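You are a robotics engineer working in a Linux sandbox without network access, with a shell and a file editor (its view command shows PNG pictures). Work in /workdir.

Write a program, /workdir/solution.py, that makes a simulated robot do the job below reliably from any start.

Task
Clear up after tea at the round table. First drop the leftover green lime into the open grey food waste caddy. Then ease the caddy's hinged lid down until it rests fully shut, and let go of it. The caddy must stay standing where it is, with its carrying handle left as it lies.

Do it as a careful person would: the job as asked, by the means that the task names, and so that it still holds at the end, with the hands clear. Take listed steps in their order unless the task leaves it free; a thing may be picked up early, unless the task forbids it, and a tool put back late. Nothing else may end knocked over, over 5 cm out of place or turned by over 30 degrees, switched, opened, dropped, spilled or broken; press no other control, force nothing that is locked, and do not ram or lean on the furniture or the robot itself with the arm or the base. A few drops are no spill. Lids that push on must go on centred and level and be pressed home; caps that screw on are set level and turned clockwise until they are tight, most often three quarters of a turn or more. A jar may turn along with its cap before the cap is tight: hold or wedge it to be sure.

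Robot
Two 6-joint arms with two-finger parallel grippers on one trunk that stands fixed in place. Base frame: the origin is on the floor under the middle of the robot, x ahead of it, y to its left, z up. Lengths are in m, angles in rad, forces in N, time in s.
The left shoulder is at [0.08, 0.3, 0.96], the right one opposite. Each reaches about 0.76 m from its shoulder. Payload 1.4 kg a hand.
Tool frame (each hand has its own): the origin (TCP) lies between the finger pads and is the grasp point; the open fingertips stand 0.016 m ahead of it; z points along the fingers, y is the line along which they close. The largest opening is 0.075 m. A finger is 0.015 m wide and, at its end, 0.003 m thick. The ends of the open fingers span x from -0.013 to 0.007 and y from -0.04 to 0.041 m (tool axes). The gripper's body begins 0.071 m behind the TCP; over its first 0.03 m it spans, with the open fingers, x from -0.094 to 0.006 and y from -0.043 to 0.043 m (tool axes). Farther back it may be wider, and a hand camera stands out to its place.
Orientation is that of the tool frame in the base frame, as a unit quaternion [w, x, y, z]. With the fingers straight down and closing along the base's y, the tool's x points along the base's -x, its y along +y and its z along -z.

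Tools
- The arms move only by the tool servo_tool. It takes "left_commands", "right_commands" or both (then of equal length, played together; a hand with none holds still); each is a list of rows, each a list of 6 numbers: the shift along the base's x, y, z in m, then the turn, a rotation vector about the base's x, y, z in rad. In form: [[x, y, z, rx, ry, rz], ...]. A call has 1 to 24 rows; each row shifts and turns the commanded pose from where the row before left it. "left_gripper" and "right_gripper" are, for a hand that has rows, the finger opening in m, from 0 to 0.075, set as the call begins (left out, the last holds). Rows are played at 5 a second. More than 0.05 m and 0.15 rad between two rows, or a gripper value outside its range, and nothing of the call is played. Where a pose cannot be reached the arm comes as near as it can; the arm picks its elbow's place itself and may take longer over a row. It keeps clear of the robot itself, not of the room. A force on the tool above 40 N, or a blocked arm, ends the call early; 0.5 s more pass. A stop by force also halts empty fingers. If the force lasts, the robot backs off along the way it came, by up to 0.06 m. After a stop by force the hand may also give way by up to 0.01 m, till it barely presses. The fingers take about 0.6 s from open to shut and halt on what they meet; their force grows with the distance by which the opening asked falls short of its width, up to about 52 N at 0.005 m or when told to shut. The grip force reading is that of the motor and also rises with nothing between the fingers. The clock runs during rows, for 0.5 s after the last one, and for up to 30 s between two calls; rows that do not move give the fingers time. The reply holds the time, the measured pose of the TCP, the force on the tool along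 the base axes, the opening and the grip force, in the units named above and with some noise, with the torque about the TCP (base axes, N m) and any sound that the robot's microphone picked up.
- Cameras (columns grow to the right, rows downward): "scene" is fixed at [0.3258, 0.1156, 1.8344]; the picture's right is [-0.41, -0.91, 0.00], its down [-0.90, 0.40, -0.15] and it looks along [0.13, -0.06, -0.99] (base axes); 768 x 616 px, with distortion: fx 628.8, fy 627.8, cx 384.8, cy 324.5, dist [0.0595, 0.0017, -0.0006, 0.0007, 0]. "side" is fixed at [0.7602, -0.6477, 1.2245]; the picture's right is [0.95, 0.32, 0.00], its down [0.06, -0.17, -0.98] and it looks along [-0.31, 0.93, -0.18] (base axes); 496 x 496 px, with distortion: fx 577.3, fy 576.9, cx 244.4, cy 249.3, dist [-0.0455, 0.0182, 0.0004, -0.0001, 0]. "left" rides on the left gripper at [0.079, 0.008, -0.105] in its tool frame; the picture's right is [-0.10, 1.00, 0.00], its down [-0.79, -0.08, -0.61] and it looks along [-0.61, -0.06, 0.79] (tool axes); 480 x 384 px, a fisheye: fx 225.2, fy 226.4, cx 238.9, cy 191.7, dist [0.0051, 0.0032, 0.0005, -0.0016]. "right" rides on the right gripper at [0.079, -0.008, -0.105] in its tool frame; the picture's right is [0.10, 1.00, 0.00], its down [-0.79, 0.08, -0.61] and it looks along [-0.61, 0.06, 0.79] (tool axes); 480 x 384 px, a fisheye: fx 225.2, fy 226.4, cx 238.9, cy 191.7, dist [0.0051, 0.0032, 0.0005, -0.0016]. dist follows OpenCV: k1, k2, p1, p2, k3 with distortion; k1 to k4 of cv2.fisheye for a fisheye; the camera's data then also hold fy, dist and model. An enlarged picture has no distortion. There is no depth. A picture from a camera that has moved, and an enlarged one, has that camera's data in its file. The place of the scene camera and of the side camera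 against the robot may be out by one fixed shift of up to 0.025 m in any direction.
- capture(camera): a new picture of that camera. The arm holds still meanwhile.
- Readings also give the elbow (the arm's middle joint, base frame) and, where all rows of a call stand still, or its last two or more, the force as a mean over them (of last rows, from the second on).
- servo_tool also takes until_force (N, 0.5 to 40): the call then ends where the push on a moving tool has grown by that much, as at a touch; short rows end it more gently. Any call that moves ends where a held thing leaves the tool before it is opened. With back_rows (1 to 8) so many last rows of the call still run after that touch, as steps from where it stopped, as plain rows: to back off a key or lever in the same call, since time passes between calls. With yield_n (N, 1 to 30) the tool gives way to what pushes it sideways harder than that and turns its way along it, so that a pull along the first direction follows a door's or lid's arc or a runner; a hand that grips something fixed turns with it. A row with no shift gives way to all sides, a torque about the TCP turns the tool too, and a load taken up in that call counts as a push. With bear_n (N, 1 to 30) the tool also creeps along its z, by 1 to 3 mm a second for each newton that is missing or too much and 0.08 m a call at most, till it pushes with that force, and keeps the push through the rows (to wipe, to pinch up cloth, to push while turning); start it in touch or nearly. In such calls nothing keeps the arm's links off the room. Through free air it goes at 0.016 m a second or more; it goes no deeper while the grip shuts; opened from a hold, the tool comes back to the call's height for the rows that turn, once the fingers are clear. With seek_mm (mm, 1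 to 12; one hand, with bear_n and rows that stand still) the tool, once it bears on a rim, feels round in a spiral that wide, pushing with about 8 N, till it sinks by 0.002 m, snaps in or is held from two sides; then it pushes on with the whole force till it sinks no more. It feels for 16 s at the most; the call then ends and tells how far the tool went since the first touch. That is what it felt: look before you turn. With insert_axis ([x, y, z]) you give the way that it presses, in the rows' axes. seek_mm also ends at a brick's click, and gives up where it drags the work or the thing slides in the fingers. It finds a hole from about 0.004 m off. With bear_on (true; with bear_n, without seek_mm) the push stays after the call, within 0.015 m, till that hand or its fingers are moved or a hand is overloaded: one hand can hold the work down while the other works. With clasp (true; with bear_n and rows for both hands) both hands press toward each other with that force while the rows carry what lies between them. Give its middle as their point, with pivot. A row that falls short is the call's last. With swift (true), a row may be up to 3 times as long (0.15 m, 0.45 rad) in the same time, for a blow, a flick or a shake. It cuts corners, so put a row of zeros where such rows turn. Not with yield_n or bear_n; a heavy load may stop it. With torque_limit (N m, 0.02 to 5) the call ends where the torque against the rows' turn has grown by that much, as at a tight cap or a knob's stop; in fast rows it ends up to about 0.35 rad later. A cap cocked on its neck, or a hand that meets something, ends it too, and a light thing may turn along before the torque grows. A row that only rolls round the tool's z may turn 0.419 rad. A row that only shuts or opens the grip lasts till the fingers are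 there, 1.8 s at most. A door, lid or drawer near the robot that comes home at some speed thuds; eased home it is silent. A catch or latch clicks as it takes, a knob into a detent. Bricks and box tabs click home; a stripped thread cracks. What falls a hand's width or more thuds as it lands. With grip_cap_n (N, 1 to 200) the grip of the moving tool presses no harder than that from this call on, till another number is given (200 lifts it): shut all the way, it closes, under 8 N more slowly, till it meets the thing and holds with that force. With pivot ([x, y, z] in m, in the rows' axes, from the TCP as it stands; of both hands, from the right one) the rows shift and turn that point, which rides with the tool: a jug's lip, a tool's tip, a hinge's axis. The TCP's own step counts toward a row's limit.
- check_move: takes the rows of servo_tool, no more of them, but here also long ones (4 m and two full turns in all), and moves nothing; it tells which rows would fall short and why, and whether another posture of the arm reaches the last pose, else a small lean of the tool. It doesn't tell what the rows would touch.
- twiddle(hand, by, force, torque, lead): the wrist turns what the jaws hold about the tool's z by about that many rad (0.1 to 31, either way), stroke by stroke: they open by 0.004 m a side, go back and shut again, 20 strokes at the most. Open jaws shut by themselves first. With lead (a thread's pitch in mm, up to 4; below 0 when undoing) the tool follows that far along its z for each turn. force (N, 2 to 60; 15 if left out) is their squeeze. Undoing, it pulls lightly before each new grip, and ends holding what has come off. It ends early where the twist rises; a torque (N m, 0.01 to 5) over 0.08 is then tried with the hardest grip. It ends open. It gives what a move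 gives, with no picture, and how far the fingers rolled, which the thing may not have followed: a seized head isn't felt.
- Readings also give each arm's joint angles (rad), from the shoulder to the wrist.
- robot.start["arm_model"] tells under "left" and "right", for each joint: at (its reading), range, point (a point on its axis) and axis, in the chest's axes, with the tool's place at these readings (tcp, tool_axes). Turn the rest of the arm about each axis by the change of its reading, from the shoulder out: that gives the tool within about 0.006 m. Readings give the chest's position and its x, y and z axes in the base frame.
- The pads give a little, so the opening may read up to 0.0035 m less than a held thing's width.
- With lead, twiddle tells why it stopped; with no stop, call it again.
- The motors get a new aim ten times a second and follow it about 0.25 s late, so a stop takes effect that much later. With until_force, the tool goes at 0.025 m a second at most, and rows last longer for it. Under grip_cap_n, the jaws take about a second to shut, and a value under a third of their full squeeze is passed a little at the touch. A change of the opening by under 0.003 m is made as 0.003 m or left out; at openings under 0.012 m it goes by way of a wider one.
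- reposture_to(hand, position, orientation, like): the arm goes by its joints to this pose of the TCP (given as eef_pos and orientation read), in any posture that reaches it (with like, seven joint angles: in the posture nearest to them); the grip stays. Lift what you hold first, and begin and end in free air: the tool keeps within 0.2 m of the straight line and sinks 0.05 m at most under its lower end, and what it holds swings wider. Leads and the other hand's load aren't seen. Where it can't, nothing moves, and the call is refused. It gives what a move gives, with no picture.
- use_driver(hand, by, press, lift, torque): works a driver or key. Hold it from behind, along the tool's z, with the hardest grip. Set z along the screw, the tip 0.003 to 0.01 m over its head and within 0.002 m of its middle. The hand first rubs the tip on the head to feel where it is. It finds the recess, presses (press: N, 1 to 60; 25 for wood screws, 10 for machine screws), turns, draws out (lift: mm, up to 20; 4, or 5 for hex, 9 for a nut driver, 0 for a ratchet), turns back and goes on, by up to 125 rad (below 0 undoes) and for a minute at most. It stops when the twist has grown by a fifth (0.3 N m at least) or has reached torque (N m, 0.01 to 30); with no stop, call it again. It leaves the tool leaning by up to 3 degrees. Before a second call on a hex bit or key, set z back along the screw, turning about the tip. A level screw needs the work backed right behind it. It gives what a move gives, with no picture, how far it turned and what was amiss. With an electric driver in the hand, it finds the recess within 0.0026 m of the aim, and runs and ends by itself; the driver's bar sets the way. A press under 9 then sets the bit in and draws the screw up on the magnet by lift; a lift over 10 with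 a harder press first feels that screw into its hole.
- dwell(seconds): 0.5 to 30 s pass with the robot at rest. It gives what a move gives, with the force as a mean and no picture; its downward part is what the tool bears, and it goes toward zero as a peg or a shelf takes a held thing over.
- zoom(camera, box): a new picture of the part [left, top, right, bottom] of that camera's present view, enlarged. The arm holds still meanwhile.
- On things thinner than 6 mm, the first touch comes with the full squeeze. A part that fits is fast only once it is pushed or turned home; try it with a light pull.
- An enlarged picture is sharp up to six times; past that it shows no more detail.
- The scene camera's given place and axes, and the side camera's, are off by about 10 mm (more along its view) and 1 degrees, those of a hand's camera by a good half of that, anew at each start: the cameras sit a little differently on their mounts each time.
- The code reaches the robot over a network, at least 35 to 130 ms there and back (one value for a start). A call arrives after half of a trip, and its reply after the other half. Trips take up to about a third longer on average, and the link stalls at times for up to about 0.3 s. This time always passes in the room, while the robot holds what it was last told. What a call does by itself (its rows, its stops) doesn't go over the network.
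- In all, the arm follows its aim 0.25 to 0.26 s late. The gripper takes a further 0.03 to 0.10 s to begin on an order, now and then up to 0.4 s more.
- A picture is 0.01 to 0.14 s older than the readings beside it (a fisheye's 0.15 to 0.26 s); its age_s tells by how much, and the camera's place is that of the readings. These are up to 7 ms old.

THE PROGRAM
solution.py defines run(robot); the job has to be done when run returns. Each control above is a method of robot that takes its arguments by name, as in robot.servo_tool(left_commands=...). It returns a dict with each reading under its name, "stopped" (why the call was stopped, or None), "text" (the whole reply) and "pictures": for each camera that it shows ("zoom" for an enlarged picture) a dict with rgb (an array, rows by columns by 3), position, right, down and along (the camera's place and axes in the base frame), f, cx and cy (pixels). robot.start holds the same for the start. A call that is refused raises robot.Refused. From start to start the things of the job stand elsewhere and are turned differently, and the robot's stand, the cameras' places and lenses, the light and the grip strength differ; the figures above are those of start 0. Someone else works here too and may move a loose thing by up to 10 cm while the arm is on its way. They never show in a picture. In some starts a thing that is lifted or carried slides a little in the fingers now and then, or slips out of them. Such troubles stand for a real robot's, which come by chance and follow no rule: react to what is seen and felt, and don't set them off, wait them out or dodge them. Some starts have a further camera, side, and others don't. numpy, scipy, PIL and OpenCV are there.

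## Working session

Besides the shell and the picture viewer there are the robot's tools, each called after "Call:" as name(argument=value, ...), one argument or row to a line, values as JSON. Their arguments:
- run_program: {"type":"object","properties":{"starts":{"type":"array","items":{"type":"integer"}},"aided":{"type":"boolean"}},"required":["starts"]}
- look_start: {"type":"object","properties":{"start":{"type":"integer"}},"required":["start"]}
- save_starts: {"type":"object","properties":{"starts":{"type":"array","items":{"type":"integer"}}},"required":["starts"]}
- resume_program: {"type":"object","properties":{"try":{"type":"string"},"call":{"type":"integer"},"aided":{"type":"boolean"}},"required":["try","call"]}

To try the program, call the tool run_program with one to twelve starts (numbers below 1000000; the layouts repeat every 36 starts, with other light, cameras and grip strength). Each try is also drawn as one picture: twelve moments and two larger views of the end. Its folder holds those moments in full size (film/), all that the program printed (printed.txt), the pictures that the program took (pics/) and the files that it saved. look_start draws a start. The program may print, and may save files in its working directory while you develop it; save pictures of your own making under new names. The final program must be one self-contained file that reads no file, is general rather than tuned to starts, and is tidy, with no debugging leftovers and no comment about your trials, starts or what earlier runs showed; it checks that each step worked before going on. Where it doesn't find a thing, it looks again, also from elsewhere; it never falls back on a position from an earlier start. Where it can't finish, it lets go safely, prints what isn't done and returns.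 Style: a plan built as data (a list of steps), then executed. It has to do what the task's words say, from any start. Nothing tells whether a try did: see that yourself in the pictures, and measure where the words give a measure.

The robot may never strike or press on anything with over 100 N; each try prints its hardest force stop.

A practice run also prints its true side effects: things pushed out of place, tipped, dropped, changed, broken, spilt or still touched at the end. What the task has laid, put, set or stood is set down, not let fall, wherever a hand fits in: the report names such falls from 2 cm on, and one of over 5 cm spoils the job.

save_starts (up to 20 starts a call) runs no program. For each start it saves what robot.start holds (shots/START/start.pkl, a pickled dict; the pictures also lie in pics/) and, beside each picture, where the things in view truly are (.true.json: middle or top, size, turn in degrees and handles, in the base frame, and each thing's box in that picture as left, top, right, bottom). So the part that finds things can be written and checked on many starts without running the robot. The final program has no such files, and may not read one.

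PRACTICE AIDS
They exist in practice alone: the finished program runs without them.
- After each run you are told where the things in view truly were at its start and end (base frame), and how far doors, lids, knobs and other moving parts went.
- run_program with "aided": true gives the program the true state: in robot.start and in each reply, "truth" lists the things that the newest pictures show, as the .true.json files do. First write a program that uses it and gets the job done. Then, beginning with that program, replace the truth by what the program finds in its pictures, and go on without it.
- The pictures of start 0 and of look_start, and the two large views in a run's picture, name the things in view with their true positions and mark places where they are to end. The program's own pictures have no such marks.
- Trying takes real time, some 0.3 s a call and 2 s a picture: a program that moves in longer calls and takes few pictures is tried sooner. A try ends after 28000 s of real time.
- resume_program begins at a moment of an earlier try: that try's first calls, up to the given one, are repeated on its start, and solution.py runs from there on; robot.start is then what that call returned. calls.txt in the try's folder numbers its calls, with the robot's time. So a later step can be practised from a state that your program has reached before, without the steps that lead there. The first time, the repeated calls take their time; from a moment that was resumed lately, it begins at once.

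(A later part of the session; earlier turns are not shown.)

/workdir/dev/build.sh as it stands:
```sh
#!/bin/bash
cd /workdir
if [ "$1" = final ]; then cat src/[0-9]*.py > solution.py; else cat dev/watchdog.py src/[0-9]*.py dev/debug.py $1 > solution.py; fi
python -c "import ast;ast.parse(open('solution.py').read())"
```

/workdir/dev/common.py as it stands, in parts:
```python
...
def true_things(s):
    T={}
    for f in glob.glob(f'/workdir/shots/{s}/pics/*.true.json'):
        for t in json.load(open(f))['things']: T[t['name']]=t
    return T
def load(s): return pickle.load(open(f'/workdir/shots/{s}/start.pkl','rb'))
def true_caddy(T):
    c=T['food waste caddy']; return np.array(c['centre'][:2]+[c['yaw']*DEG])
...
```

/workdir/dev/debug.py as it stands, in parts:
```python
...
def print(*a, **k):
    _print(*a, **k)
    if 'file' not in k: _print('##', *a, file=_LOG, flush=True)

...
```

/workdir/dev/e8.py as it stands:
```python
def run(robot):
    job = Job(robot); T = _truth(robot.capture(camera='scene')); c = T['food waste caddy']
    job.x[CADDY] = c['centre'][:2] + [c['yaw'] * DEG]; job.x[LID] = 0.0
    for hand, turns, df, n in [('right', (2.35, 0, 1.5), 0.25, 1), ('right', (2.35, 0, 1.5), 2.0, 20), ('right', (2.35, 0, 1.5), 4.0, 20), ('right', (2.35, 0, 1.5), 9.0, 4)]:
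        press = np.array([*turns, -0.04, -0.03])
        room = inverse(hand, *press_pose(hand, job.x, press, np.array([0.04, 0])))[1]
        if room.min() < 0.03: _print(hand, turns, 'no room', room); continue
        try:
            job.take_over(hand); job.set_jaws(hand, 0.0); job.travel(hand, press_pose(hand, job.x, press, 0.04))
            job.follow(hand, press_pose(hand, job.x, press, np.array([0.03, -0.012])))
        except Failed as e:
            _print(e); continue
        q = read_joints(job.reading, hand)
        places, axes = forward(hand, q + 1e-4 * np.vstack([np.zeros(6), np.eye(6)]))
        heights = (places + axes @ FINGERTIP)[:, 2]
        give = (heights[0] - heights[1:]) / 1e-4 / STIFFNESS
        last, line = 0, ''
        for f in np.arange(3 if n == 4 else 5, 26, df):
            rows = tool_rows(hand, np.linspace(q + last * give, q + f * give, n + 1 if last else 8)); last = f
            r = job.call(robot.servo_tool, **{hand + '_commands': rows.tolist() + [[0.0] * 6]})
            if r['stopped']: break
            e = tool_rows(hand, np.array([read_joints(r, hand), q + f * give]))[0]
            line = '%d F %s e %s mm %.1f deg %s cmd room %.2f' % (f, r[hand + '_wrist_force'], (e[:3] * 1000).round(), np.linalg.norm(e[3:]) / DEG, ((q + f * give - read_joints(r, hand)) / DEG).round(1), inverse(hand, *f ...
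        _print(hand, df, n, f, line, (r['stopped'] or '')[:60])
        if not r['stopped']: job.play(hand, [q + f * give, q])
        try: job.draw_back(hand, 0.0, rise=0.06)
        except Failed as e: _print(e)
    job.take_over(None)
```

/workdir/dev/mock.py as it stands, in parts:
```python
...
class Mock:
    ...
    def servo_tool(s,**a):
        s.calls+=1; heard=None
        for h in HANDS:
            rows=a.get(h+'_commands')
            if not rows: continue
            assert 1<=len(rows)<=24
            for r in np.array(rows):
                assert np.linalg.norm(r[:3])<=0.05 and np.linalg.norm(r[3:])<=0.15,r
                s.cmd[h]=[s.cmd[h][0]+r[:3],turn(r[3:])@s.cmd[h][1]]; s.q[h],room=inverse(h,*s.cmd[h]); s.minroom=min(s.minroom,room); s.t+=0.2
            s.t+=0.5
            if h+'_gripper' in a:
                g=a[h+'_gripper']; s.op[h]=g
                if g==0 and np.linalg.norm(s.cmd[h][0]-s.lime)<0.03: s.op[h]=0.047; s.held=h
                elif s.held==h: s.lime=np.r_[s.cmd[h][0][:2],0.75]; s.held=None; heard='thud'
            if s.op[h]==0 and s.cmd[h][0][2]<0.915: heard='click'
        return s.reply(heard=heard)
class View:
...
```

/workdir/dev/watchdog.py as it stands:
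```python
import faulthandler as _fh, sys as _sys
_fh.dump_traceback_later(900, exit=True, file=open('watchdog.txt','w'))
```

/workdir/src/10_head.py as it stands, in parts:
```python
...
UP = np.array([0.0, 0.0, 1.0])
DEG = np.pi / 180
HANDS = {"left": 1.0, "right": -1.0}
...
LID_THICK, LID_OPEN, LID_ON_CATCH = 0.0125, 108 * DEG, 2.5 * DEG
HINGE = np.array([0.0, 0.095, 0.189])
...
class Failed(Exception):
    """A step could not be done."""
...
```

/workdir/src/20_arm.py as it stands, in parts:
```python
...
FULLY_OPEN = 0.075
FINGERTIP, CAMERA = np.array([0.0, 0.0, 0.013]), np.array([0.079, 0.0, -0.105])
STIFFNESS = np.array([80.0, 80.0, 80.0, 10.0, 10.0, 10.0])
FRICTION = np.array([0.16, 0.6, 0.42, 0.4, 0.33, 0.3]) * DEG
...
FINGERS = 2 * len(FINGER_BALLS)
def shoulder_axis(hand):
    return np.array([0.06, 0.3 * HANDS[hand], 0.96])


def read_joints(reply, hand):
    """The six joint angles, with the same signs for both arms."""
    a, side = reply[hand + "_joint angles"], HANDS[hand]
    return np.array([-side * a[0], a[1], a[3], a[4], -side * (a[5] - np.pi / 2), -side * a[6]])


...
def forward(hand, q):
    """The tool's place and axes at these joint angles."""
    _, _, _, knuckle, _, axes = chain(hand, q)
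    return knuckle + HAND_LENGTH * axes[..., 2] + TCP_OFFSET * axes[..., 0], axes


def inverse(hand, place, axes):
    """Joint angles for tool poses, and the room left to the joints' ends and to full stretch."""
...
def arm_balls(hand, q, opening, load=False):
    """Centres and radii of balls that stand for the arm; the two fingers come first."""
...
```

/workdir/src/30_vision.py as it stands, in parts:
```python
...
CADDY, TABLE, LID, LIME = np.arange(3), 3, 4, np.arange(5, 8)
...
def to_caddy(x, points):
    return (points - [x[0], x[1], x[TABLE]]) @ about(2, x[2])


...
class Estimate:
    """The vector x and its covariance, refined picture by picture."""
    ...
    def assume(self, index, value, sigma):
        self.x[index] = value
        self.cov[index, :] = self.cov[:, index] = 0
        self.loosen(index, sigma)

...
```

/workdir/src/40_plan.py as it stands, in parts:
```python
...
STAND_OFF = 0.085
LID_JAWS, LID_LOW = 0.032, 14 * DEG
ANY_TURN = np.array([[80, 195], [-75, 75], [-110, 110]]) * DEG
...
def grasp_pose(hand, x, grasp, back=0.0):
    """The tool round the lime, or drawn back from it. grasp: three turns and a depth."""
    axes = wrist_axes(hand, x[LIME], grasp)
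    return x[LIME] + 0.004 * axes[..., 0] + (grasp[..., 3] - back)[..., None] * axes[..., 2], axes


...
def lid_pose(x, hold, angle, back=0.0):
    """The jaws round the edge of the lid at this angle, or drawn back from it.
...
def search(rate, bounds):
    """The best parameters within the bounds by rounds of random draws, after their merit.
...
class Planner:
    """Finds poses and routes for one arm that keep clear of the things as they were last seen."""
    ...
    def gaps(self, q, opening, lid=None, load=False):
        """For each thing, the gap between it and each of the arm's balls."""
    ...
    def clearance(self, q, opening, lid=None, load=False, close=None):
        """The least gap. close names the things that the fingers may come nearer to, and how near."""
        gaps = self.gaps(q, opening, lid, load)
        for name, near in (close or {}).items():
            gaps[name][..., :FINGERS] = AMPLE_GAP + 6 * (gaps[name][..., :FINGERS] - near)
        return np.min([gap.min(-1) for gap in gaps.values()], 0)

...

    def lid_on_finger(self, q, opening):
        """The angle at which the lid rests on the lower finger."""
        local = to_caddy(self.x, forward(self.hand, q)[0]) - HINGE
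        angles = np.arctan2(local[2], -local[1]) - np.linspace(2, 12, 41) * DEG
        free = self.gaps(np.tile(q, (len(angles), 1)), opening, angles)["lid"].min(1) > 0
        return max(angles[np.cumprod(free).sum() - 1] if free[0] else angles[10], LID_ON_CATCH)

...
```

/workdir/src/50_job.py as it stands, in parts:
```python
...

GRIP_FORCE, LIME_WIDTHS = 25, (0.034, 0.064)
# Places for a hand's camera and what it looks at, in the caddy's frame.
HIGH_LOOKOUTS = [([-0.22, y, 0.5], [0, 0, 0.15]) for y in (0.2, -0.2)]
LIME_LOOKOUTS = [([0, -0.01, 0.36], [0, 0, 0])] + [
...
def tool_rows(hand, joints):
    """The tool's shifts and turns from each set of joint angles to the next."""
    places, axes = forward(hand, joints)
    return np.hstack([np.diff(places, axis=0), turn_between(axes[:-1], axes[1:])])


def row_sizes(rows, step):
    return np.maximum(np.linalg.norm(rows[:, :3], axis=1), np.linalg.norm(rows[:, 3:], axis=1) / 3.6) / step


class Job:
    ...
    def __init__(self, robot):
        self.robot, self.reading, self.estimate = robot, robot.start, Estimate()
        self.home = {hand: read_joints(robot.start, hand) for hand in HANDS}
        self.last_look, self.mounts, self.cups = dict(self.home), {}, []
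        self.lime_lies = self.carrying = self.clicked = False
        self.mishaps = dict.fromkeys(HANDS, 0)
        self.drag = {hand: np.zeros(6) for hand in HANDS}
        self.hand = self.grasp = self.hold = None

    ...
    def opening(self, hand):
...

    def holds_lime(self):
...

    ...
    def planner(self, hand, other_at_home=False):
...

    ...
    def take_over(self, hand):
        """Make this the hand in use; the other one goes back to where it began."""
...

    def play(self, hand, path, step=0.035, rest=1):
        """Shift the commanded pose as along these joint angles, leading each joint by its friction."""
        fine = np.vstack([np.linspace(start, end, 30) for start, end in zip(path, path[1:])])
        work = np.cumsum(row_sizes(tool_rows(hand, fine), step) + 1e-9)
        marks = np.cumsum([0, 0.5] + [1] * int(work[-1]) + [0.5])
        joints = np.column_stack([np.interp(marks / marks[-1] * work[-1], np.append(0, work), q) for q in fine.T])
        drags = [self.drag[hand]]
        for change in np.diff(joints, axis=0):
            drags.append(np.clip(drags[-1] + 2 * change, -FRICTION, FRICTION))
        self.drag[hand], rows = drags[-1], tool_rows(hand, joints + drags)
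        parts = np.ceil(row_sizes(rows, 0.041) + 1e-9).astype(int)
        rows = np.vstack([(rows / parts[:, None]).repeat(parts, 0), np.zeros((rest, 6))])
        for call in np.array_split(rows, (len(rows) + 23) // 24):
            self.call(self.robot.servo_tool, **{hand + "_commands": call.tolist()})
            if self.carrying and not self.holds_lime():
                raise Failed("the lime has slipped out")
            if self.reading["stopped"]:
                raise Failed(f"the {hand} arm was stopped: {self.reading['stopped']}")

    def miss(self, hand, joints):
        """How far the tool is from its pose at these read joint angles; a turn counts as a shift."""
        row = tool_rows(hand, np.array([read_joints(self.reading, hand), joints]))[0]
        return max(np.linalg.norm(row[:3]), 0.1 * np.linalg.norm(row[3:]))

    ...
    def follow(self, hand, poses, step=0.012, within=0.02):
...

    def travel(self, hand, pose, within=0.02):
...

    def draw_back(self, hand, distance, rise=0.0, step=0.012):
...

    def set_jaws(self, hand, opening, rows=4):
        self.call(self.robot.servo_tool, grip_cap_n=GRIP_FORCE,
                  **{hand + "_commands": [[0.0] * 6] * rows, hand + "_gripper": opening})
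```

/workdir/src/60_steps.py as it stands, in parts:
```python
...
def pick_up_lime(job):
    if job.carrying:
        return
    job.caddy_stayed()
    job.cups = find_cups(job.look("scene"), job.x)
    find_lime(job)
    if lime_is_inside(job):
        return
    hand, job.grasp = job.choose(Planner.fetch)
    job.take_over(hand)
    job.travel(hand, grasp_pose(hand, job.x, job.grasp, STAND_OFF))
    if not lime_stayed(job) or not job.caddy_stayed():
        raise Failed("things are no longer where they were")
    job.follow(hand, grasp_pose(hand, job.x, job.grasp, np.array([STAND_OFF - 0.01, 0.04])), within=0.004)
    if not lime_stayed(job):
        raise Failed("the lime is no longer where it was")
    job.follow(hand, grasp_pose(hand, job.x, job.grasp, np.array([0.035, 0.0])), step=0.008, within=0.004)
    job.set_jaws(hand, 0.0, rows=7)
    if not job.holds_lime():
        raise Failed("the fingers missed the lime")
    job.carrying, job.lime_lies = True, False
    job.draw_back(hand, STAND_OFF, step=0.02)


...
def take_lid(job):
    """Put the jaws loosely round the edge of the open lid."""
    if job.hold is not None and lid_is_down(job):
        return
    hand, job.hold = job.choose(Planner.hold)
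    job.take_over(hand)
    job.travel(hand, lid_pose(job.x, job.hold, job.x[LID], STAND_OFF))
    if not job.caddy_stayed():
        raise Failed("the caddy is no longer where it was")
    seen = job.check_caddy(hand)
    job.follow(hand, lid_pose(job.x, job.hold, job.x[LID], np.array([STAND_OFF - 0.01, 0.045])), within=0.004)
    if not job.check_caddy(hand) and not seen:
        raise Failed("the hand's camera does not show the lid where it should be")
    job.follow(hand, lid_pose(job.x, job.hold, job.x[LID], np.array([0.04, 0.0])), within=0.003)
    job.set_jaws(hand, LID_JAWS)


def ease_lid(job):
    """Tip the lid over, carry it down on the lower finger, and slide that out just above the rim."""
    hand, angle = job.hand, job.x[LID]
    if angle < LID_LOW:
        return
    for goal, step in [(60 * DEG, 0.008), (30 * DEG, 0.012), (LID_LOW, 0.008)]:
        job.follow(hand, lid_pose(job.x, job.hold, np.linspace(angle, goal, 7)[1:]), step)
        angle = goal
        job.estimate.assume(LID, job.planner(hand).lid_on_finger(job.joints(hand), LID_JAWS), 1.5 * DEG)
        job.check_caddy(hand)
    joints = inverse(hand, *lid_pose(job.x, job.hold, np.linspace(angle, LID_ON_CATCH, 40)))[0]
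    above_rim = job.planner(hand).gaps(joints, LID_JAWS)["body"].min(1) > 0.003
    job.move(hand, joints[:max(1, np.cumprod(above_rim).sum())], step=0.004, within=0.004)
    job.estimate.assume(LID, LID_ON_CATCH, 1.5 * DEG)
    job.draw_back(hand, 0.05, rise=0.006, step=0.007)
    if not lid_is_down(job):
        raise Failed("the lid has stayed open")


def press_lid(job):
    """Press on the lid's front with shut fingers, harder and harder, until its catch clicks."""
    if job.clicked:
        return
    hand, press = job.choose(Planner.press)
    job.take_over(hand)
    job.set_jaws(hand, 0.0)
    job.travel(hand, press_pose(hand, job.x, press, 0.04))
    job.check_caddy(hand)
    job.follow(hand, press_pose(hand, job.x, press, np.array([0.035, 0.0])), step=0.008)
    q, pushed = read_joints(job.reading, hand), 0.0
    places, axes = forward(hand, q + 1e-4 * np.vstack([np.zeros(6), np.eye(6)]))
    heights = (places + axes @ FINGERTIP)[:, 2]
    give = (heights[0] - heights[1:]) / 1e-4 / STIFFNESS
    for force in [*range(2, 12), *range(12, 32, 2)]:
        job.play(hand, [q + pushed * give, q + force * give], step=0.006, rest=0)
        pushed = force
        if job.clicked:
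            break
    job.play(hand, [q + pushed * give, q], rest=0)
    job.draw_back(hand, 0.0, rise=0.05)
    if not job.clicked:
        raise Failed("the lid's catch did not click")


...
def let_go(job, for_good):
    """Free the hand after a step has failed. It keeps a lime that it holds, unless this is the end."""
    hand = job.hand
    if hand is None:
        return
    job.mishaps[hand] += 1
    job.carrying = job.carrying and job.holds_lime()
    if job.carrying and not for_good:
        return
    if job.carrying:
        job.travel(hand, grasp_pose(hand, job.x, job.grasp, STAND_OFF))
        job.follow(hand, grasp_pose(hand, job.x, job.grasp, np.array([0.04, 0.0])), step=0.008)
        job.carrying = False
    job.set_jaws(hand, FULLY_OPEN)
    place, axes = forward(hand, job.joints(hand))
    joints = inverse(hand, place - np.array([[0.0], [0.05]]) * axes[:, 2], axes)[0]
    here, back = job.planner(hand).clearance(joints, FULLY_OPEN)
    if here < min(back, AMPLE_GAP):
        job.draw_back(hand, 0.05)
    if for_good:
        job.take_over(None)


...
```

```bash
cd /workdir && cat > dev/t_16.py <<'EOF'
exec(open('dev/common.py').read())
R=[]
for s in range(36):
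    L=np.array(true_things(s)['lime']['centre']); R.append((round(min(np.linalg.norm((L-shoulder_axis(h))[:2]) for h in HANDS),3),s))
print(sorted(R)[::-1][:8])
s=16; d=load(s); T=true_things(s); print({k:(v['centre'],v.get('yaw')) for k,v in T.items()})
x=Estimate().x; x[CADDY]=true_caddy(T); x[LIME]=T['lime']['centre'][:2]+[0.747]
P=Planner('left',read_joints(d,'left'),x,[np.array(t['centre'][:2]) for n,t in T.items() if 'cup' in n],arm_balls('right',read_joints(d,'right'),0.075),True)
import builtins
for op in (0.075,0.066):
  for dep,up in [(-0.006,0),(-0.006,0.006),(-0.012,0.006),(-0.012,0.012)]:
    def poses(draws):
        p,a=grasp_pose('left',x,draws[:,None],np.array([0.06,0.03,0.0])); return p+draws[:,None,4:5]*UP,a
    def rate(draws): return P.rate(poses(draws),0*draws[:,0],op,close={"table":0.002,"lime":-0.002})[0],0*draws[:,0]
    m,g=search(rate,[[95*DEG,135*DEG],*ANY_TURN[1:],[dep,0.008],[0,up]]); q,room=inverse('left',*poses(g[None]))
    print(op,dep,up,'leeway %.2f'%rate(g[None])[0][0],g[:3]/DEG,g[3:]*1000,room[0],{k:round(v.min()*1000) for k,v in P.gaps(q[0,-1],op).items()})
EOF
timeout 300 python dev/t_16.py
```

```text
[(np.float64(0.733), 16), (np.float64(0.579), 11), (np.float64(0.511), 26), (np.float64(0.481), 22), (np.float64(0.479), 2), (np.float64(0.476), 32), (np.float64(0.473), 3), (np.float64(0.471), 1)]
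{'lime': ([0.752, 0.059, 0.744], -98.0), 'food waste caddy': ([0.489, -0.06, 0.819], 158.0), 'food waste caddy lid': ([0.439, -0.181, 1.004], None), 'cornflower teacup': ([0.369, -0.243, 0.754], -149.0), 'food waste caddy handle': ([0.453, -0.147, 0.878], None), 'marigold teacup': ([0.735, -0.298, 0.754], -133.0)}
0.075 -0.006 0 leeway -0.19 [120.549   2.275  28.862] [-6.  0.] [ 0.493  0.225 -0.047] {'table': -6, 'body': 45, 'handle': 134, 'lid': 235, 'arm': 316, 'plate': 38, 'trunk': 457, 'room': 243, 0: 323, 1: 242, 'lime': 13}
0.075 -0.006 0.006 leeway 0.01 [119.943 -13.324 -42.612] [-6.     5.613] [0.526 0.267 0.003] {'table': -3, 'body': 23, 'handle': 133, 'lid': 234, 'arm': 315, 'plate': 42, 'trunk': 456, 'room': 243, 0: 282, 1: 257, 'lime': 11}
0.075 -0.012 0.006 leeway 0.25 [120.142  -9.055 -44.064] [-11.704   6.   ] [0.595 0.33  0.061] {'table': -2, 'body': 26, 'handle': 145, 'lid': 244, 'arm': 319, 'plate': 51, 'trunk': 453, 'room': 241, 0: 283, 1: 263, 'lime': 10}
0.075 -0.012 0.012 leeway 0.65 [123.953   3.83  110.   ] [-11.719  12.   ] [0.162 0.163 0.164] {'table': 0, 'body': 33, 'handle': 123, 'lid': 223, 'arm': 303, 'plate': 55, 'trunk': 432, 'room': 245, 0: 304, 1: 243, 'lime': 5}
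0.066 -0.006 0 leeway -0.15 [120.336  -5.272 -33.293] [-5.928  0.   ] [ 0.511  0.243 -0.029] {'table': -5, 'body': 47, 'handle': 146, 'lid': 248, 'arm': 332, 'plate': 38, 'trunk': 452, 'room': 240, 0: 300, 1: 266, 'lime': 8}
0.066 -0.006 0.006 leeway 0.12 [119.294   8.502  44.509] [-6.     5.505] [0.571 0.302 0.029] {'table': -3, 'body': 53, 'handle': 132, 'lid': 242, 'arm': 325, 'plate': 47, 'trunk': 458, 'room': 242, 0: 331, 1: 251, 'lime': 6}
0.066 -0.012 0.006 leeway 0.43 [126.208   2.322 109.984] [-11.891   5.899] [0.17 0.17 0.11] {'table': -1, 'body': 29, 'handle': 119, 'lid': 220, 'arm': 299, 'plate': 52, 'trunk': 435, 'room': 245, 0: 302, 1: 241, 'lime': 5}
0.066 -0.012 0.012 leeway 0.88 [120.511   9.714 101.299] [-12.  12.] [0.289 0.294 0.224] {'table': 1, 'body': 47, 'handle': 128, 'lid': 237, 'arm': 320, 'plate': 57, 'trunk': 434, 'room': 242, 0: 312, 1: 258, 'lime': -1}
```

View /workdir/shots/16/pics/000_scene.png

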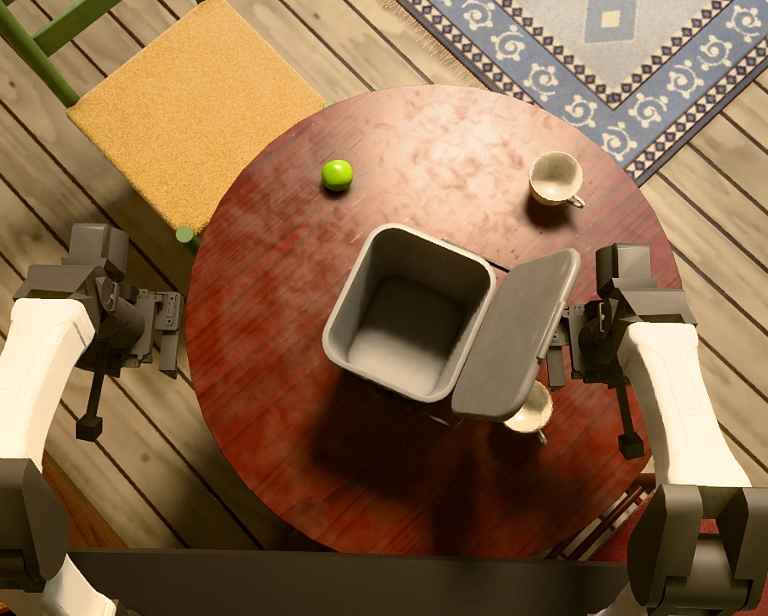

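```bash
cd /workdir && python - <<'EOF'
s=open('dev/t_16.py').read()
s=s[:s.index('import builtins')].replace("print(sorted","#").replace("; print({k","#")+'''
for dx in (0,0.006):
 x[LIME[0]]=0.752+dx
 for near in (0.006,0.003):
  for dep,lat in [(-0.010,0.008),(-0.013,0),(-0.013,0.008),(-0.016,0.008)]:
    def poses(draws):
        p,a=grasp_pose('left',x,draws[:,None],np.array([0.085,0.03,0.0])); return p+draws[:,None,4:5]*a[...,1],a
    def rate(draws): return P.rate(poses(draws),0*draws[:,0],0.075,close={"table":near,"lime":0.0})[0],0*draws[:,0]
    m,g=search(rate,[[95*DEG,135*DEG],*ANY_TURN[1:],[dep,0.008],[-lat,lat]]); q,room=inverse('left',*poses(g[None]))
    G=P.gaps(q[0,-1],0.075)
    print(dx,near,dep,lat,'leeway %.2f'%rate(g[None])[0][0],(g[:3]/DEG).round(),(g[3:]*1000).round(),'stretch %.1f'%(room[0,-1]*100),{k:round(v.min()*1000) for k,v in G.items() if k in('table','body','lime')},'hand-table %.0f'%(G['table'][FINGERS:].min()*1000))
'''
open('dev/t_16.py','w').write(s)
EOF
timeout 300 python dev/t_16.py
```

```text
0 0.006 -0.01 0.008 leeway -0.08 [120.  -7. -32.] [-10.  -8.] stretch -1.6 {'table': -2, 'body': 37, 'lime': 6} hand-table -2
0 0.006 -0.013 0 leeway -0.06 [122.   3.  26.] [-13.   0.] stretch -1.2 {'table': -2, 'body': 49, 'lime': 13} hand-table -2
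0 0.006 -0.013 0.008 leeway -0.02 [121.   5.  31.] [-12.   8.] stretch -0.4 {'table': 0, 'body': 57, 'lime': 6} hand-table -0
0 0.006 -0.016 0.008 leeway 0.12 [121.   6.  35.] [-16.   7.] stretch 3.9 {'table': 1, 'body': 56, 'lime': 7} hand-table 4
0 0.003 -0.01 0.008 leeway -0.01 [119.   4.  35.] [-9.  8.] stretch -0.2 {'table': -3, 'body': 51, 'lime': 6} hand-table -0
0 0.003 -0.013 0 leeway 0.00 [121.   6.  33.] [-13.   0.] stretch 1.2 {'table': -3, 'body': 51, 'lime': 14} hand-table 0
0 0.003 -0.013 0.008 leeway 0.12 [120.  -3. -39.] [-13.  -8.] stretch 3.6 {'table': -2, 'body': 38, 'lime': 6} hand-table 6
0 0.003 -0.016 0.008 leeway 0.21 [128.   1. 110.] [-16.   8.] stretch 5.9 {'table': -2, 'body': 22, 'lime': 6} hand-table 27
0.006 0.006 -0.01 0.008 leeway -0.16 [119.   6.  31.] [-10.   8.] stretch -4.0 {'table': -5, 'body': 59, 'lime': 7} hand-table -5
0.006 0.006 -0.013 0 leeway -0.15 [120.   6.  29.] [-12.   0.] stretch -3.4 {'table': -5, 'body': 56, 'lime': 13} hand-table -5
0.006 0.006 -0.013 0.008 leeway -0.05 [119.   7.  34.] [-13.   8.] stretch -1.2 {'table': -2, 'body': 61, 'lime': 6} hand-table -2
0.006 0.006 -0.016 0.008 leeway 0.03 [119.   1. -33.] [-16.  -8.] stretch 0.7 {'table': 0, 'body': 54, 'lime': 6} hand-table 1
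0.006 0.003 -0.01 0.008 leeway -0.08 [118. -10. -39.] [-10.  -8.] stretch -1.5 {'table': -3, 'body': 28, 'lime': 6} hand-table -3
0.006 0.003 -0.013 0 leeway -0.08 [120.  -8. -35.] [-13.   0.] stretch -2.0 {'table': -3, 'body': 41, 'lime': 13} hand-table -2
0.006 0.003 -0.013 0.008 leeway -0.00 [118.   9.  41.] [-13.   7.] stretch 1.6 {'table': -3, 'body': 62, 'lime': 7} hand-table -0
0.006 0.003 -0.016 0.008 leeway 0.13 [118.   1.  41.] [-16.   8.] stretch 5.0 {'table': -2, 'body': 43, 'lime': 6} hand-table 6
```

```bash
cd /workdir && cat > dev/ed.py <<'EOF'
def sub(f, a, b):
    s = open(f).read(); assert s.count(a) == 1, (f, a, s.count(a)); open(f, 'w').write(s.replace(a, b))
def cut(f, a, z, b):
    s = open(f).read(); assert s.count(a) == 1, (f, a, s.count(a)); i = s.index(a); j = s.index(z, i); open(f, 'w').write(s[:i] + b + s[j:])
H, A, V, P, J, S = ['/workdir/src/%s.py' % n for n in ('10_head', '20_arm', '30_vision', '40_plan', '50_job', '60_steps')]
EOF
python - <<'EOF'
exec(open('dev/ed.py').read())
cut(J, "    def play(self", "    def miss(self", '''    def send(self, hand, rows):
        """Play rows, end at rest, and see that nothing stopped the arm and that it has kept its load."""
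        rows = np.vstack([rows, np.zeros(6)])
        for call in np.array_split(rows, (len(rows) + 23) // 24):
            self.call(self.robot.servo_tool, **{hand + "_commands": call.tolist()})
            if self.carrying and not self.holds_lime():
                raise Failed("the lime has slipped out")
            if self.reading["stopped"]:
                raise Failed(self.reading["stopped"])

    def play(self, hand, path, step):
        """Shift the commanded pose as along these joint angles, leading each joint by its friction."""
        fine = np.vstack([np.linspace(start, end, 30) for start, end in zip(path, path[1:])])
        work = np.cumsum(row_sizes(tool_rows(hand, fine), step) + 1e-9)
        marks = np.cumsum([0, 0.5] + [1] * int(work[-1]) + [0.5])
        joints = np.column_stack([np.interp(marks / marks[-1] * work[-1], np.append(0, work), q) for q in fine.T])
        drags = [self.drag[hand]]
        for change in np.diff(joints, axis=0):
            drags.append(np.clip(drags[-1] + 2 * change, -FRICTION, FRICTION))
        self.drag[hand], rows = drags[-1], tool_rows(hand, joints + drags)
        parts = np.ceil(row_sizes(rows, 0.041) + 1e-9).astype(int)
        self.send(hand, (rows / parts[:, None]).repeat(parts, 0))

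    def push_down(self, hand, force):
        """With the fingertips in touch, load the soft joints until they press with this force, and unload them."""
        q = read_joints(self.reading, hand)
        places, axes = forward(hand, q + 1e-4 * np.vstack([np.zeros(6), np.eye(6)]))
        heights = (places + axes @ FINGERTIP)[:, 2]
        give = (heights[0] - heights[1:]) / 1e-4 / STIFFNESS
        self.send(hand, tool_rows(hand, q + np.outer(np.interp(range(24), [0, 12, 15, 23], [0, force, force, 0]), give)))

''')
cut(S, "    q, pushed = read_joints", "    job.draw_back(hand, 0.0, rise", '''    for force in PRESS_FORCES:
        job.push_down(hand, force)
        if job.clicked:
            break
''')
sub(J, "GRIP_FORCE, LIME_WIDTHS = 25, (0.034, 0.064)\n", "GRIP_FORCE, LIME_WIDTHS = 25, (0.034, 0.064)\nPRESS_FORCES = (5, 7, 9, 12, 15, 19, 24)\n")
sub(S, '''    job.take_over(hand)
    job.travel(hand, grasp_pose(hand, job.x, job.grasp, STAND_OFF))
''', '''    job.take_over(hand)
    job.travel(hand, grasp_pose(hand, job.x, job.grasp, STAND_OFF))
    job.set_jaws(hand, FULLY_OPEN)
''')
sub(S, '''    if not job.holds_lime():
        raise Failed("the fingers missed the lime")
''', '''    if not job.holds_lime():
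        job.set_jaws(hand, FULLY_OPEN)
        raise Failed("the fingers missed the lime")
''')
sub(S, '''    job.travel(hand, lid_pose(job.x, job.hold, job.x[LID], STAND_OFF))
''', '''    job.travel(hand, lid_pose(job.x, job.hold, job.x[LID], STAND_OFF))
    job.set_jaws(hand, FULLY_OPEN)
''')
sub(S, '''    job.set_jaws(hand, LID_JAWS)
''', '''    job.set_jaws(hand, LID_JAWS)
    job.lid_in_hand = True
''')
sub(S, '''    hand, angle = job.hand, job.x[LID]
    if angle < LID_LOW:
        return
''', '''    if not job.lid_in_hand:
        return
    hand, angle = job.hand, job.x[LID]
''')
sub(S, '''    job.estimate.assume(LID, LID_ON_CATCH, 1.5 * DEG)
''', '''    job.estimate.assume(LID, LID_ON_CATCH, 1.5 * DEG)
    job.lid_in_hand = False
''')
sub(J, "self.lime_lies = self.carrying = self.clicked = False", "self.lime_lies = self.carrying = self.lid_in_hand = self.clicked = False")
cut(S, "    if job.carrying:\n        job.travel(hand, grasp_pose", "    place, axes = forward(hand, job.joints(hand))\n    joints", '''    if job.carrying:
        job.travel(hand, grasp_pose(hand, job.x, job.grasp, STAND_OFF))
        job.follow(hand, grasp_pose(hand, job.x, job.grasp, np.array([0.04, 0.0])), step=0.008)
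        job.carrying = False
        job.set_jaws(hand, FULLY_OPEN)
    if job.lid_in_hand:
        job.lid_in_hand, angle = False, job.planner(hand).jaw_angle(job.joints(hand))
        job.estimate.assume(LID, LID_OPEN if angle > LID_LOW else LID_ON_CATCH, 2 * DEG)
        if angle > LID_LOW:
            job.follow(hand, lid_pose(job.x, job.hold, np.linspace(angle, LID_OPEN, 12)))
''')
sub(S, '''    here, back = job.planner(hand).clearance(joints, FULLY_OPEN)
''', '''    here, back = job.planner(hand).clearance(joints, job.opening(hand))
''')
sub(S, '''    """Free the hand after a step has failed. It keeps a lime that it holds, unless this is the end."""
''', '''    """Free the hand after a step has failed.

    It keeps a lime that it holds, or at the very end puts it back. A lid that could fall is stood open again.
    """
''')
cut(P, "    def lid_on_finger", "        free = self.gaps", '''    def jaw_angle(self, q):
        """The angle of a lid that would lie midway between the jaws."""
        local = to_caddy(self.x, forward(self.hand, q)[0]) - HINGE
        return np.arctan2(local[2], -local[1]) - 2 * DEG

    def lid_on_finger(self, q, opening):
        """The angle at which the lid rests on the lower finger."""
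        angles = self.jaw_angle(q) - np.linspace(0, 10, 41) * DEG
''')
sub(J, '''    def set_jaws(self, hand, opening, rows=4):
        self.call(self.robot.servo_tool, grip_cap_n=GRIP_FORCE,
                  **{hand + "_commands": [[0.0] * 6] * rows, hand + "_gripper": opening})
''', '''    def set_jaws(self, hand, opening, rows=4):
        if abs(opening - self.opening(hand)) > 0.002:
            self.call(self.robot.servo_tool, grip_cap_n=GRIP_FORCE,
                      **{hand + "_commands": [[0.0] * 6] * rows, hand + "_gripper": opening})
''')
sub('dev/mock.py', "s.q[h],room=inverse(h,*s.cmd[h]); s.minroom=min(s.minroom,room); s.t+=0.2", "s.q[h],room=inverse(h,*s.cmd[h]); s.minroom=min(s.minroom,room); s.t+=0.2; heard=heard or (s.op[h]==0 and s.cmd[h][0][2]<0.89 and 'click')")
sub('dev/mock.py', "            if s.op[h]==0 and s.cmd[h][0][2]<0.915: heard='click'\n", "")
EOF
dev/build.sh && timeout 300 python dev/mock.py 0 10 26 | cut -c1-200
```

```text
0 t86 calls 32 pics 24 room 0.25 cpu 6 L1.1/1.19 R0.8/1.14 r0.7/0.88 r0.6/1.09 r0.4/1.11 rest3.3 r1.0/0.99 r0.5/1.00
10 t90 calls 39 pics 24 room 0.25 cpu 6 L0.9/1.20 R0.8/1.02 l0.3/0.89 l0.9/1.19 l0.6/1.07 rest4.1 l0.9/1.00 r0.5/0.99 r0.5/1.00
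26 t96 calls 36 pics 24 room 0.26 cpu 5 L0.4/0.99 l0.3/0.89 l0.4/0.98 l0.5/0.97 r0.7/1.10 rest2.5 r0.8/0.99 r0.5/1.01
```

Call:
run_program(
  starts=[46,8,12,13,14,17,18,19,20,21],
  aided=true,
)

```text
start 46: the program ran to its end; ended at 115 s after 62 calls; force stops 0; side effects: none; picture: runs/021_start46/film.png
truly, at the start (base frame, m): lime middle [0.486, 0.133, 0.744], turned -31.0 degrees; food waste caddy middle [0.676, 0.027, 0.819], turned 27.0 degrees; food waste caddy lid middle [0.618, 0.143, 1.004], turned to 108.0 degrees (shut 0.0, open 108.0); food waste caddy handle middle [0.634, 0.111, 0.878], turned to -94.0 degrees (shut -94.0, open 94.0); cornflower teacup middle [0.754, -0.181, 0.754], turned -59.0 degrees
truly, at the end (base frame, m): lime middle [0.632, -0.032, 0.75], turned 122.0 degrees; food waste caddy middle [0.674, 0.025, 0.819], turned 25.0 degrees; food waste caddy lid middle [0.675, 0.024, 0.92], turned to -0.0 degrees (shut 0.0, open 108.0); food waste caddy handle middle [0.634, 0.11, 0.878], turned to -94.0 degrees (shut -94.0, open 94.0); cornflower teacup middle [0.754, -0.181, 0.754], turned -59.0 degrees
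truly, parts that move: food waste caddy lid turns from 0 (shut) to 108 (open) degrees: 108 at the start, -0 to 108 on the way, -0 at the end; food waste caddy handle turns from -94 (shut) to 94 (open) degrees: -94 at the start, -94 to -94 on the way, -94 at the end
The lime is in the caddy, and the lid is shut.

start 8: the program ran to its end; ended at 108 s after 61 calls; force stops 0; side effects: none; picture: runs/021_start8/film.png
truly, at the start (base frame, m): lime middle [0.374, 0.06, 0.744], turned 97.0 degrees; food waste caddy middle [0.506, -0.098, 0.819], turned -89.0 degrees; food waste caddy lid middle [0.637, -0.096, 1.004], turned to 108.0 degrees (shut 0.0, open 108.0); food waste caddy handle middle [0.6, -0.096, 0.878], turned to -94.0 degrees (shut -94.0, open 94.0); cornflower teacup middle [0.77, -0.165, 0.754], turned -59.0 degrees
truly, at the end (base frame, m): lime middle [0.51, -0.163, 0.753], turned -22.0 degrees; food waste caddy middle [0.506, -0.097, 0.819], turned -89.0 degrees; food waste caddy lid middle [0.505, -0.097, 0.92], turned to -0.0 degrees (shut 0.0, open 108.0); food waste caddy handle middle [0.6, -0.096, 0.878], turned to -94.0 degrees (shut -94.0, open 94.0); cornflower teacup middle [0.77, -0.165, 0.754], turned -59.0 degrees
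truly, parts that move: food waste caddy lid turns from 0 (shut) to 108 (open) degrees: 108 at the start, -0 to 108 on the way, -0 at the end; food waste caddy handle turns from -94 (shut) to 94 (open) degrees: -94 at the start, -94 to -94 on the way, -94 at the end
The lime is in the caddy, and the lid is shut.

start 12: the program ran to its end; ended at 141 s after 81 calls; force stops 0; side effects: none; picture: runs/021_start12/film.png
truly, at the start (base frame, m): lime middle [0.371, 0.047, 0.744], turned -56.0 degrees; food waste caddy middle [0.56, -0.137, 0.819], turned -78.0 degrees; food waste caddy lid middle [0.688, -0.11, 1.004], turned to 108.0 degrees (shut 0.0, open 108.0); food waste caddy handle middle [0.652, -0.118, 0.878], turned to -94.0 degrees (shut -94.0, open 94.0); cornflower teacup middle [0.8, -0.206, 0.754], turned -59.0 degrees
truly, at the end (base frame, m): lime middle [0.602, -0.121, 0.751], turned -31.0 degrees; food waste caddy middle [0.561, -0.136, 0.819], turned -79.0 degrees; food waste caddy lid middle [0.56, -0.136, 0.92], turned to -0.0 degrees (shut 0.0, open 108.0); food waste caddy handle middle [0.653, -0.118, 0.878], turned to -94.0 degrees (shut -94.0, open 94.0); cornflower teacup middle [0.8, -0.206, 0.754], turned -59.0 degrees
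truly, parts that move: food waste caddy lid turns from 0 (shut) to 108 (open) degrees: 108 at the start, -0 to 108 on the way, -0 at the end; food waste caddy handle turns from -94 (shut) to 94 (open) degrees: -94 at the start, -94 to -94 on the way, -94 at the end
Could not pick up the lime: the lime is no longer where it was.
The lime is in the caddy, and the lid is shut.

start 13: the program ran to its end; ended at 100 s after 58 calls; force stops 0; side effects: none; picture: runs/021_start13/film.png
truly, at the start (base frame, m): lime middle [0.429, 0.066, 0.744], turned 162.0 degrees; food waste caddy middle [0.566, -0.118, 0.819], turned -26.0 degrees; food waste caddy lid middle [0.623, -0.001, 1.004], turned to 108.0 degrees (shut 0.0, open 108.0); food waste caddy handle middle [0.607, -0.034, 0.878], turned to -94.0 degrees (shut -94.0, open 94.0); cornflower teacup middle [0.758, -0.239, 0.754], turned -59.0 degrees
truly, at the end (base frame, m): lime middle [0.594, -0.071, 0.749], turned 160.0 degrees; food waste caddy middle [0.568, -0.116, 0.819], turned -26.0 degrees; food waste caddy lid middle [0.567, -0.117, 0.92], turned to -0.0 degrees (shut 0.0, open 108.0); food waste caddy handle middle [0.608, -0.032, 0.878], turned to -94.0 degrees (shut -94.0, open 94.0); cornflower teacup middle [0.758, -0.239, 0.754], turned -59.0 degrees
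truly, parts that move: food waste caddy lid turns from 0 (shut) to 108 (open) degrees: 108 at the start, -0 to 108 on the way, -0 at the end; food waste caddy handle turns from -94 (shut) to 94 (open) degrees: -94 at the start, -94 to -94 on the way, -94 at the end
The lime is in the caddy, and the lid is shut.

start 14: the program ran to its end; ended at 106 s after 60 calls; force stops 0; side effects: none; picture: runs/021_start14/film.png
truly, at the start (base frame, m): lime middle [0.454, 0.215, 0.744], turned 135.0 degrees; food waste caddy middle [0.655, 0.095, 0.819], turned -37.0 degrees; food waste caddy lid middle [0.734, 0.198, 1.004], turned to 108.0 degrees (shut 0.0, open 108.0); food waste caddy handle middle [0.712, 0.169, 0.878], turned to -94.0 degrees (shut -94.0, open 94.0); marigold teacup middle [0.829, 0.275, 0.754], turned -43.0 degrees
truly, at the end (base frame, m): lime middle [0.675, 0.142, 0.751], turned -78.0 degrees; food waste caddy middle [0.655, 0.095, 0.819], turned -37.0 degrees; food waste caddy lid middle [0.655, 0.095, 0.92], turned to -0.0 degrees (shut 0.0, open 108.0); food waste caddy handle middle [0.712, 0.17, 0.878], turned to -94.0 degrees (shut -94.0, open 94.0); marigold teacup middle [0.829, 0.275, 0.754], turned -43.0 degrees
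truly, parts that move: food waste caddy lid turns from 0 (shut) to 108 (open) degrees: 108 at the start, -0 to 108 on the way, -0 at the end; food waste caddy handle turns from -94 (shut) to 94 (open) degrees: -94 at the start, -94 to -94 on the way, -94 at the end
The lime is in the caddy, and the lid is shut.

start 17: the program ran to its end; ended at 141 s after 81 calls; force stops 0; side effects: none; picture: runs/021_start17/film.png
truly, at the start (base frame, m): lime middle [0.451, 0.07, 0.744], turned -42.0 degrees; food waste caddy middle [0.593, -0.155, 0.819], turned 16.0 degrees; food waste caddy lid middle [0.558, -0.029, 1.004], turned to 108.0 degrees (shut 0.0, open 108.0); food waste caddy handle middle [0.568, -0.065, 0.878], turned to -94.0 degrees (shut -94.0, open 94.0); cornflower teacup middle [0.784, -0.265, 0.754], turned -59.0 degrees
truly, at the end (base frame, m): lime middle [0.598, -0.118, 0.751], turned 49.0 degrees; food waste caddy middle [0.593, -0.153, 0.819], turned 16.0 degrees; food waste caddy lid middle [0.593, -0.154, 0.92], turned to -0.0 degrees (shut 0.0, open 108.0); food waste caddy handle middle [0.567, -0.063, 0.878], turned to -94.0 degrees (shut -94.0, open 94.0); cornflower teacup middle [0.784, -0.265, 0.754], turned -59.0 degrees
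truly, parts that move: food waste caddy lid turns from 0 (shut) to 108 (open) degrees: 108 at the start, -0 to 108 on the way, -0 at the end; food waste caddy handle turns from -94 (shut) to 94 (open) degrees: -94 at the start, -94 to -94 on the way, -94 at the end
Could not pick up the lime: the lime is no longer where it was.
The lime is in the caddy, and the lid is shut.

start 18: the program ran to its end; ended at 108 s after 59 calls; force stops 0; side effects: none; picture: runs/021_start18/film.png
truly, at the start (base frame, m): lime middle [0.43, 0.173, 0.744], turned 152.0 degrees; food waste caddy middle [0.658, 0.092, 0.819], turned -45.0 degrees; food waste caddy lid middle [0.75, 0.184, 1.004], turned to 108.0 degrees (shut 0.0, open 108.0); food waste caddy handle middle [0.724, 0.158, 0.878], turned to -94.0 degrees (shut -94.0, open 94.0); marigold teacup middle [0.829, 0.275, 0.754], turned -43.0 degrees
truly, at the end (base frame, m): lime middle [0.624, 0.117, 0.749], turned 26.0 degrees; food waste caddy middle [0.655, 0.092, 0.819], turned -46.0 degrees; food waste caddy lid middle [0.654, 0.092, 0.92], turned to -0.0 degrees (shut 0.0, open 108.0); food waste caddy handle middle [0.723, 0.157, 0.878], turned to -94.0 degrees (shut -94.0, open 94.0); marigold teacup middle [0.829, 0.275, 0.754], turned -43.0 degrees
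truly, parts that move: food waste caddy lid turns from 0 (shut) to 108 (open) degrees: 108 at the start, -0 to 108 on the way, -0 at the end; food waste caddy handle turns from -94 (shut) to 94 (open) degrees: -94 at the start, -94 to -94 on the way, -94 at the end
The lime is in the caddy, and the lid is shut.

start 19: the program ran to its end; ended at 115 s after 64 calls; force stops 0; side effects: none; picture: runs/021_start19/film.png
truly, at the start (base frame, m): lime middle [0.347, 0.009, 0.744], turned 19.0 degrees; food waste caddy middle [0.613, -0.095, 0.819], turned -35.0 degrees; food waste caddy lid middle [0.687, 0.012, 1.004], turned to 108.0 degrees (shut 0.0, open 108.0); cornflower teacup middle [0.762, -0.242, 0.754], turned -59.0 degrees; food waste caddy handle middle [0.667, -0.019, 0.878], turned to -94.0 degrees (shut -94.0, open 94.0)
truly, at the end (base frame, m): lime middle [0.62, -0.053, 0.751], turned -21.0 degrees; food waste caddy middle [0.614, -0.094, 0.819], turned -36.0 degrees; food waste caddy lid middle [0.613, -0.095, 0.92], turned to -0.0 degrees (shut 0.0, open 108.0); cornflower teacup middle [0.762, -0.242, 0.754], turned -59.0 degrees; food waste caddy handle middle [0.669, -0.018, 0.878], turned to -94.0 degrees (shut -94.0, open 94.0)
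truly, parts that move: food waste caddy lid turns from 0 (shut) to 108 (open) degrees: 108 at the start, -0 to 108 on the way, -0 at the end; food waste caddy handle turns from -94 (shut) to 94 (open) degrees: -94 at the start, -94 to -94 on the way, -94 at the end
The lime is in the caddy, and the lid is shut.

start 20: the program ran to its end; ended at 108 s after 59 calls; force stops 0; side effects: none; picture: runs/021_start20/film.png
truly, at the start (base frame, m): lime middle [0.386, -0.022, 0.744], turned 141.0 degrees; food waste caddy middle [0.646, -0.079, 0.819], turned -125.0 degrees; food waste caddy lid middle [0.753, -0.153, 1.004], turned to 108.0 degrees (shut 0.0, open 108.0); food waste caddy handle middle [0.723, -0.133, 0.878], turned to -94.0 degrees (shut -94.0, open 94.0); cornflower teacup middle [0.777, -0.257, 0.754], turned -59.0 degrees
truly, at the end (base frame, m): lime middle [0.598, -0.069, 0.75], turned -1.0 degrees; food waste caddy middle [0.646, -0.08, 0.819], turned -124.0 degrees; food waste caddy lid middle [0.645, -0.079, 0.92], turned to -0.0 degrees (shut 0.0, open 108.0); food waste caddy handle middle [0.723, -0.132, 0.878], turned to -94.0 degrees (shut -94.0, open 94.0); cornflower teacup middle [0.777, -0.257, 0.754], turned -59.0 degrees
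truly, parts that move: food waste caddy lid turns from 0 (shut) to 108 (open) degrees: 108 at the start, -0 to 108 on the way, -0 at the end; food waste caddy handle turns from -94 (shut) to 94 (open) degrees: -94 at the start, -94 to -94 on the way, -94 at the end
The lime is in the caddy, and the lid is shut.

start 21: the program ran to its end; ended at 105 s after 59 calls; force stops 0; side effects: none; picture: runs/021_start21/film.png
truly, at the start (base frame, m): lime middle [0.36, 0.047, 0.744], turned 167.0 degrees; food waste caddy middle [0.601, -0.042, 0.819], turned -30.0 degrees; food waste caddy lid middle [0.665, 0.071, 1.004], turned to 108.0 degrees (shut 0.0, open 108.0); food waste caddy handle middle [0.647, 0.039, 0.878], turned to -94.0 degrees (shut -94.0, open 94.0); cornflower teacup middle [0.751, -0.184, 0.754], turned -59.0 degrees
truly, at the end (base frame, m): lime middle [0.616, 0.012, 0.749], turned 161.0 degrees; food waste caddy middle [0.6, -0.039, 0.819], turned -31.0 degrees; food waste caddy lid middle [0.599, -0.04, 0.92], turned to -0.0 degrees (shut 0.0, open 108.0); food waste caddy handle middle [0.648, 0.041, 0.878], turned to -94.0 degrees (shut -94.0, open 94.0); cornflower teacup middle [0.751, -0.184, 0.754], turned -59.0 degrees
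truly, parts that move: food waste caddy lid turns from 0 (shut) to 108 (open) degrees: 108 at the start, -0 to 108 on the way, -0 at the end; food waste caddy handle turns from -94 (shut) to 94 (open) degrees: -94 at the start, -94 to -94 on the way, -94 at the end
The lime is in the caddy, and the lid is shut.
```

```bash
cd /workdir && python dev/summ.py 021
```

```text
start8 | s68 l70 r66 s67 l73 s68 l72 s68 s69 l91 l91 l81 l73 l73 s57 l83 s58 | lid 85.4 54.5 25.9 10.2 2.6 | Fz 3.5 | 27:drop_ thud; 58:press click
start12 | s79 l71 r62 s77 r65 s77 r69 s78 r!00 s77 r!00 s79 s75 l59 l71 l50 l50 l58 s74 l55 s78 | lid 78.6 51.2 24.9 9.5 3.6 2.6 | Fz 3.7 | <Could not pick up the lime: the lime is no longer where it was.>; 41:drop_ thud; 78:press click
start13 | s77 l61 r74 s78 r69 s78 r61 s76 s78 r75 r79 r67 r68 r58 s79 r89 s73 | lid 85.3 55.4 26.5 9.4 3.4 2.5 | Fz 3.7 | 25:drop_ caddy moved 2,2; 25:drop_ thud; 55:press click
start14 | s81 l!53 r79 s80 l66 s81 l58 s75 s79 l62 l73 l65 l62 l61 s69 l78 s69 | lid 81.5 54.1 25.6 9.6 3.0 2.5 | Fz 2.1 | 25:drop_ thud; 57:press click
start17 | s63 l!57 r64 s65 r65 s66 r78 s67 r65 s68 r56 s64 s66 r63 r57 r63 r58 r45 s70 r88 s71 | lid 84.9 58.2 25.1 9.2 2.9 2.5 | Fz 2.9 | <Could not pick up the lime: the lime is no longer where it was.>; 45:drop_ caddy moved 0,2; 45:drop_ thud; 78:press click
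start18 | s74 l64 r56 s74 l63 s75 l74 s70 s74 l62 l74 l73 l69 l67 s72 l91 s64 | lid 86.3 55.8 26.0 10.1 3.1 2.6 | Fz 3.0 | 25:drop_ thud; 56:press caddy moved -2,0; 56:press click
start19 | s78 l67 r66 s79 r60 s78 r70 s77 s78 l58 l58 l69 l69 l69 s64 l78 s64 | lid 85.3 55.7 25.7 9.7 3.5 2.6 | Fz 2.2 | 26:drop_ thud; 61:press click
start20 | s70 l73 r72 s70 r44 s70 r45 s69 s70 r64 r76 r69 r46 r51 s53 r72 s58 | lid 85.7 53.8 26.2 9.4 3.0 2.6 | Fz 3.8 | 25:drop_ thud; 56:press click
start21 | s72 l66 r62 s72 r63 s71 r58 s73 s70 l52 l51 l66 l60 l68 s69 l78 s62 | lid 84.9 56.5 24.7 10.4 2.8 2.5 | Fz 2.8 | 25:drop_ thud; 56:press caddy moved -2,2; 56:press click
start46 | s75 l!51 r75 s74 l70 s74 l73 s75 s75 l64 l60 l51 l47 l43 s71 r61 s71 | lid 86.1 57.1 23.7 7.5 3.0 2.5 | Fz 2.8 | 29:drop_ thud; 51:ease_ caddy moved -2,-1; 59:press click
```

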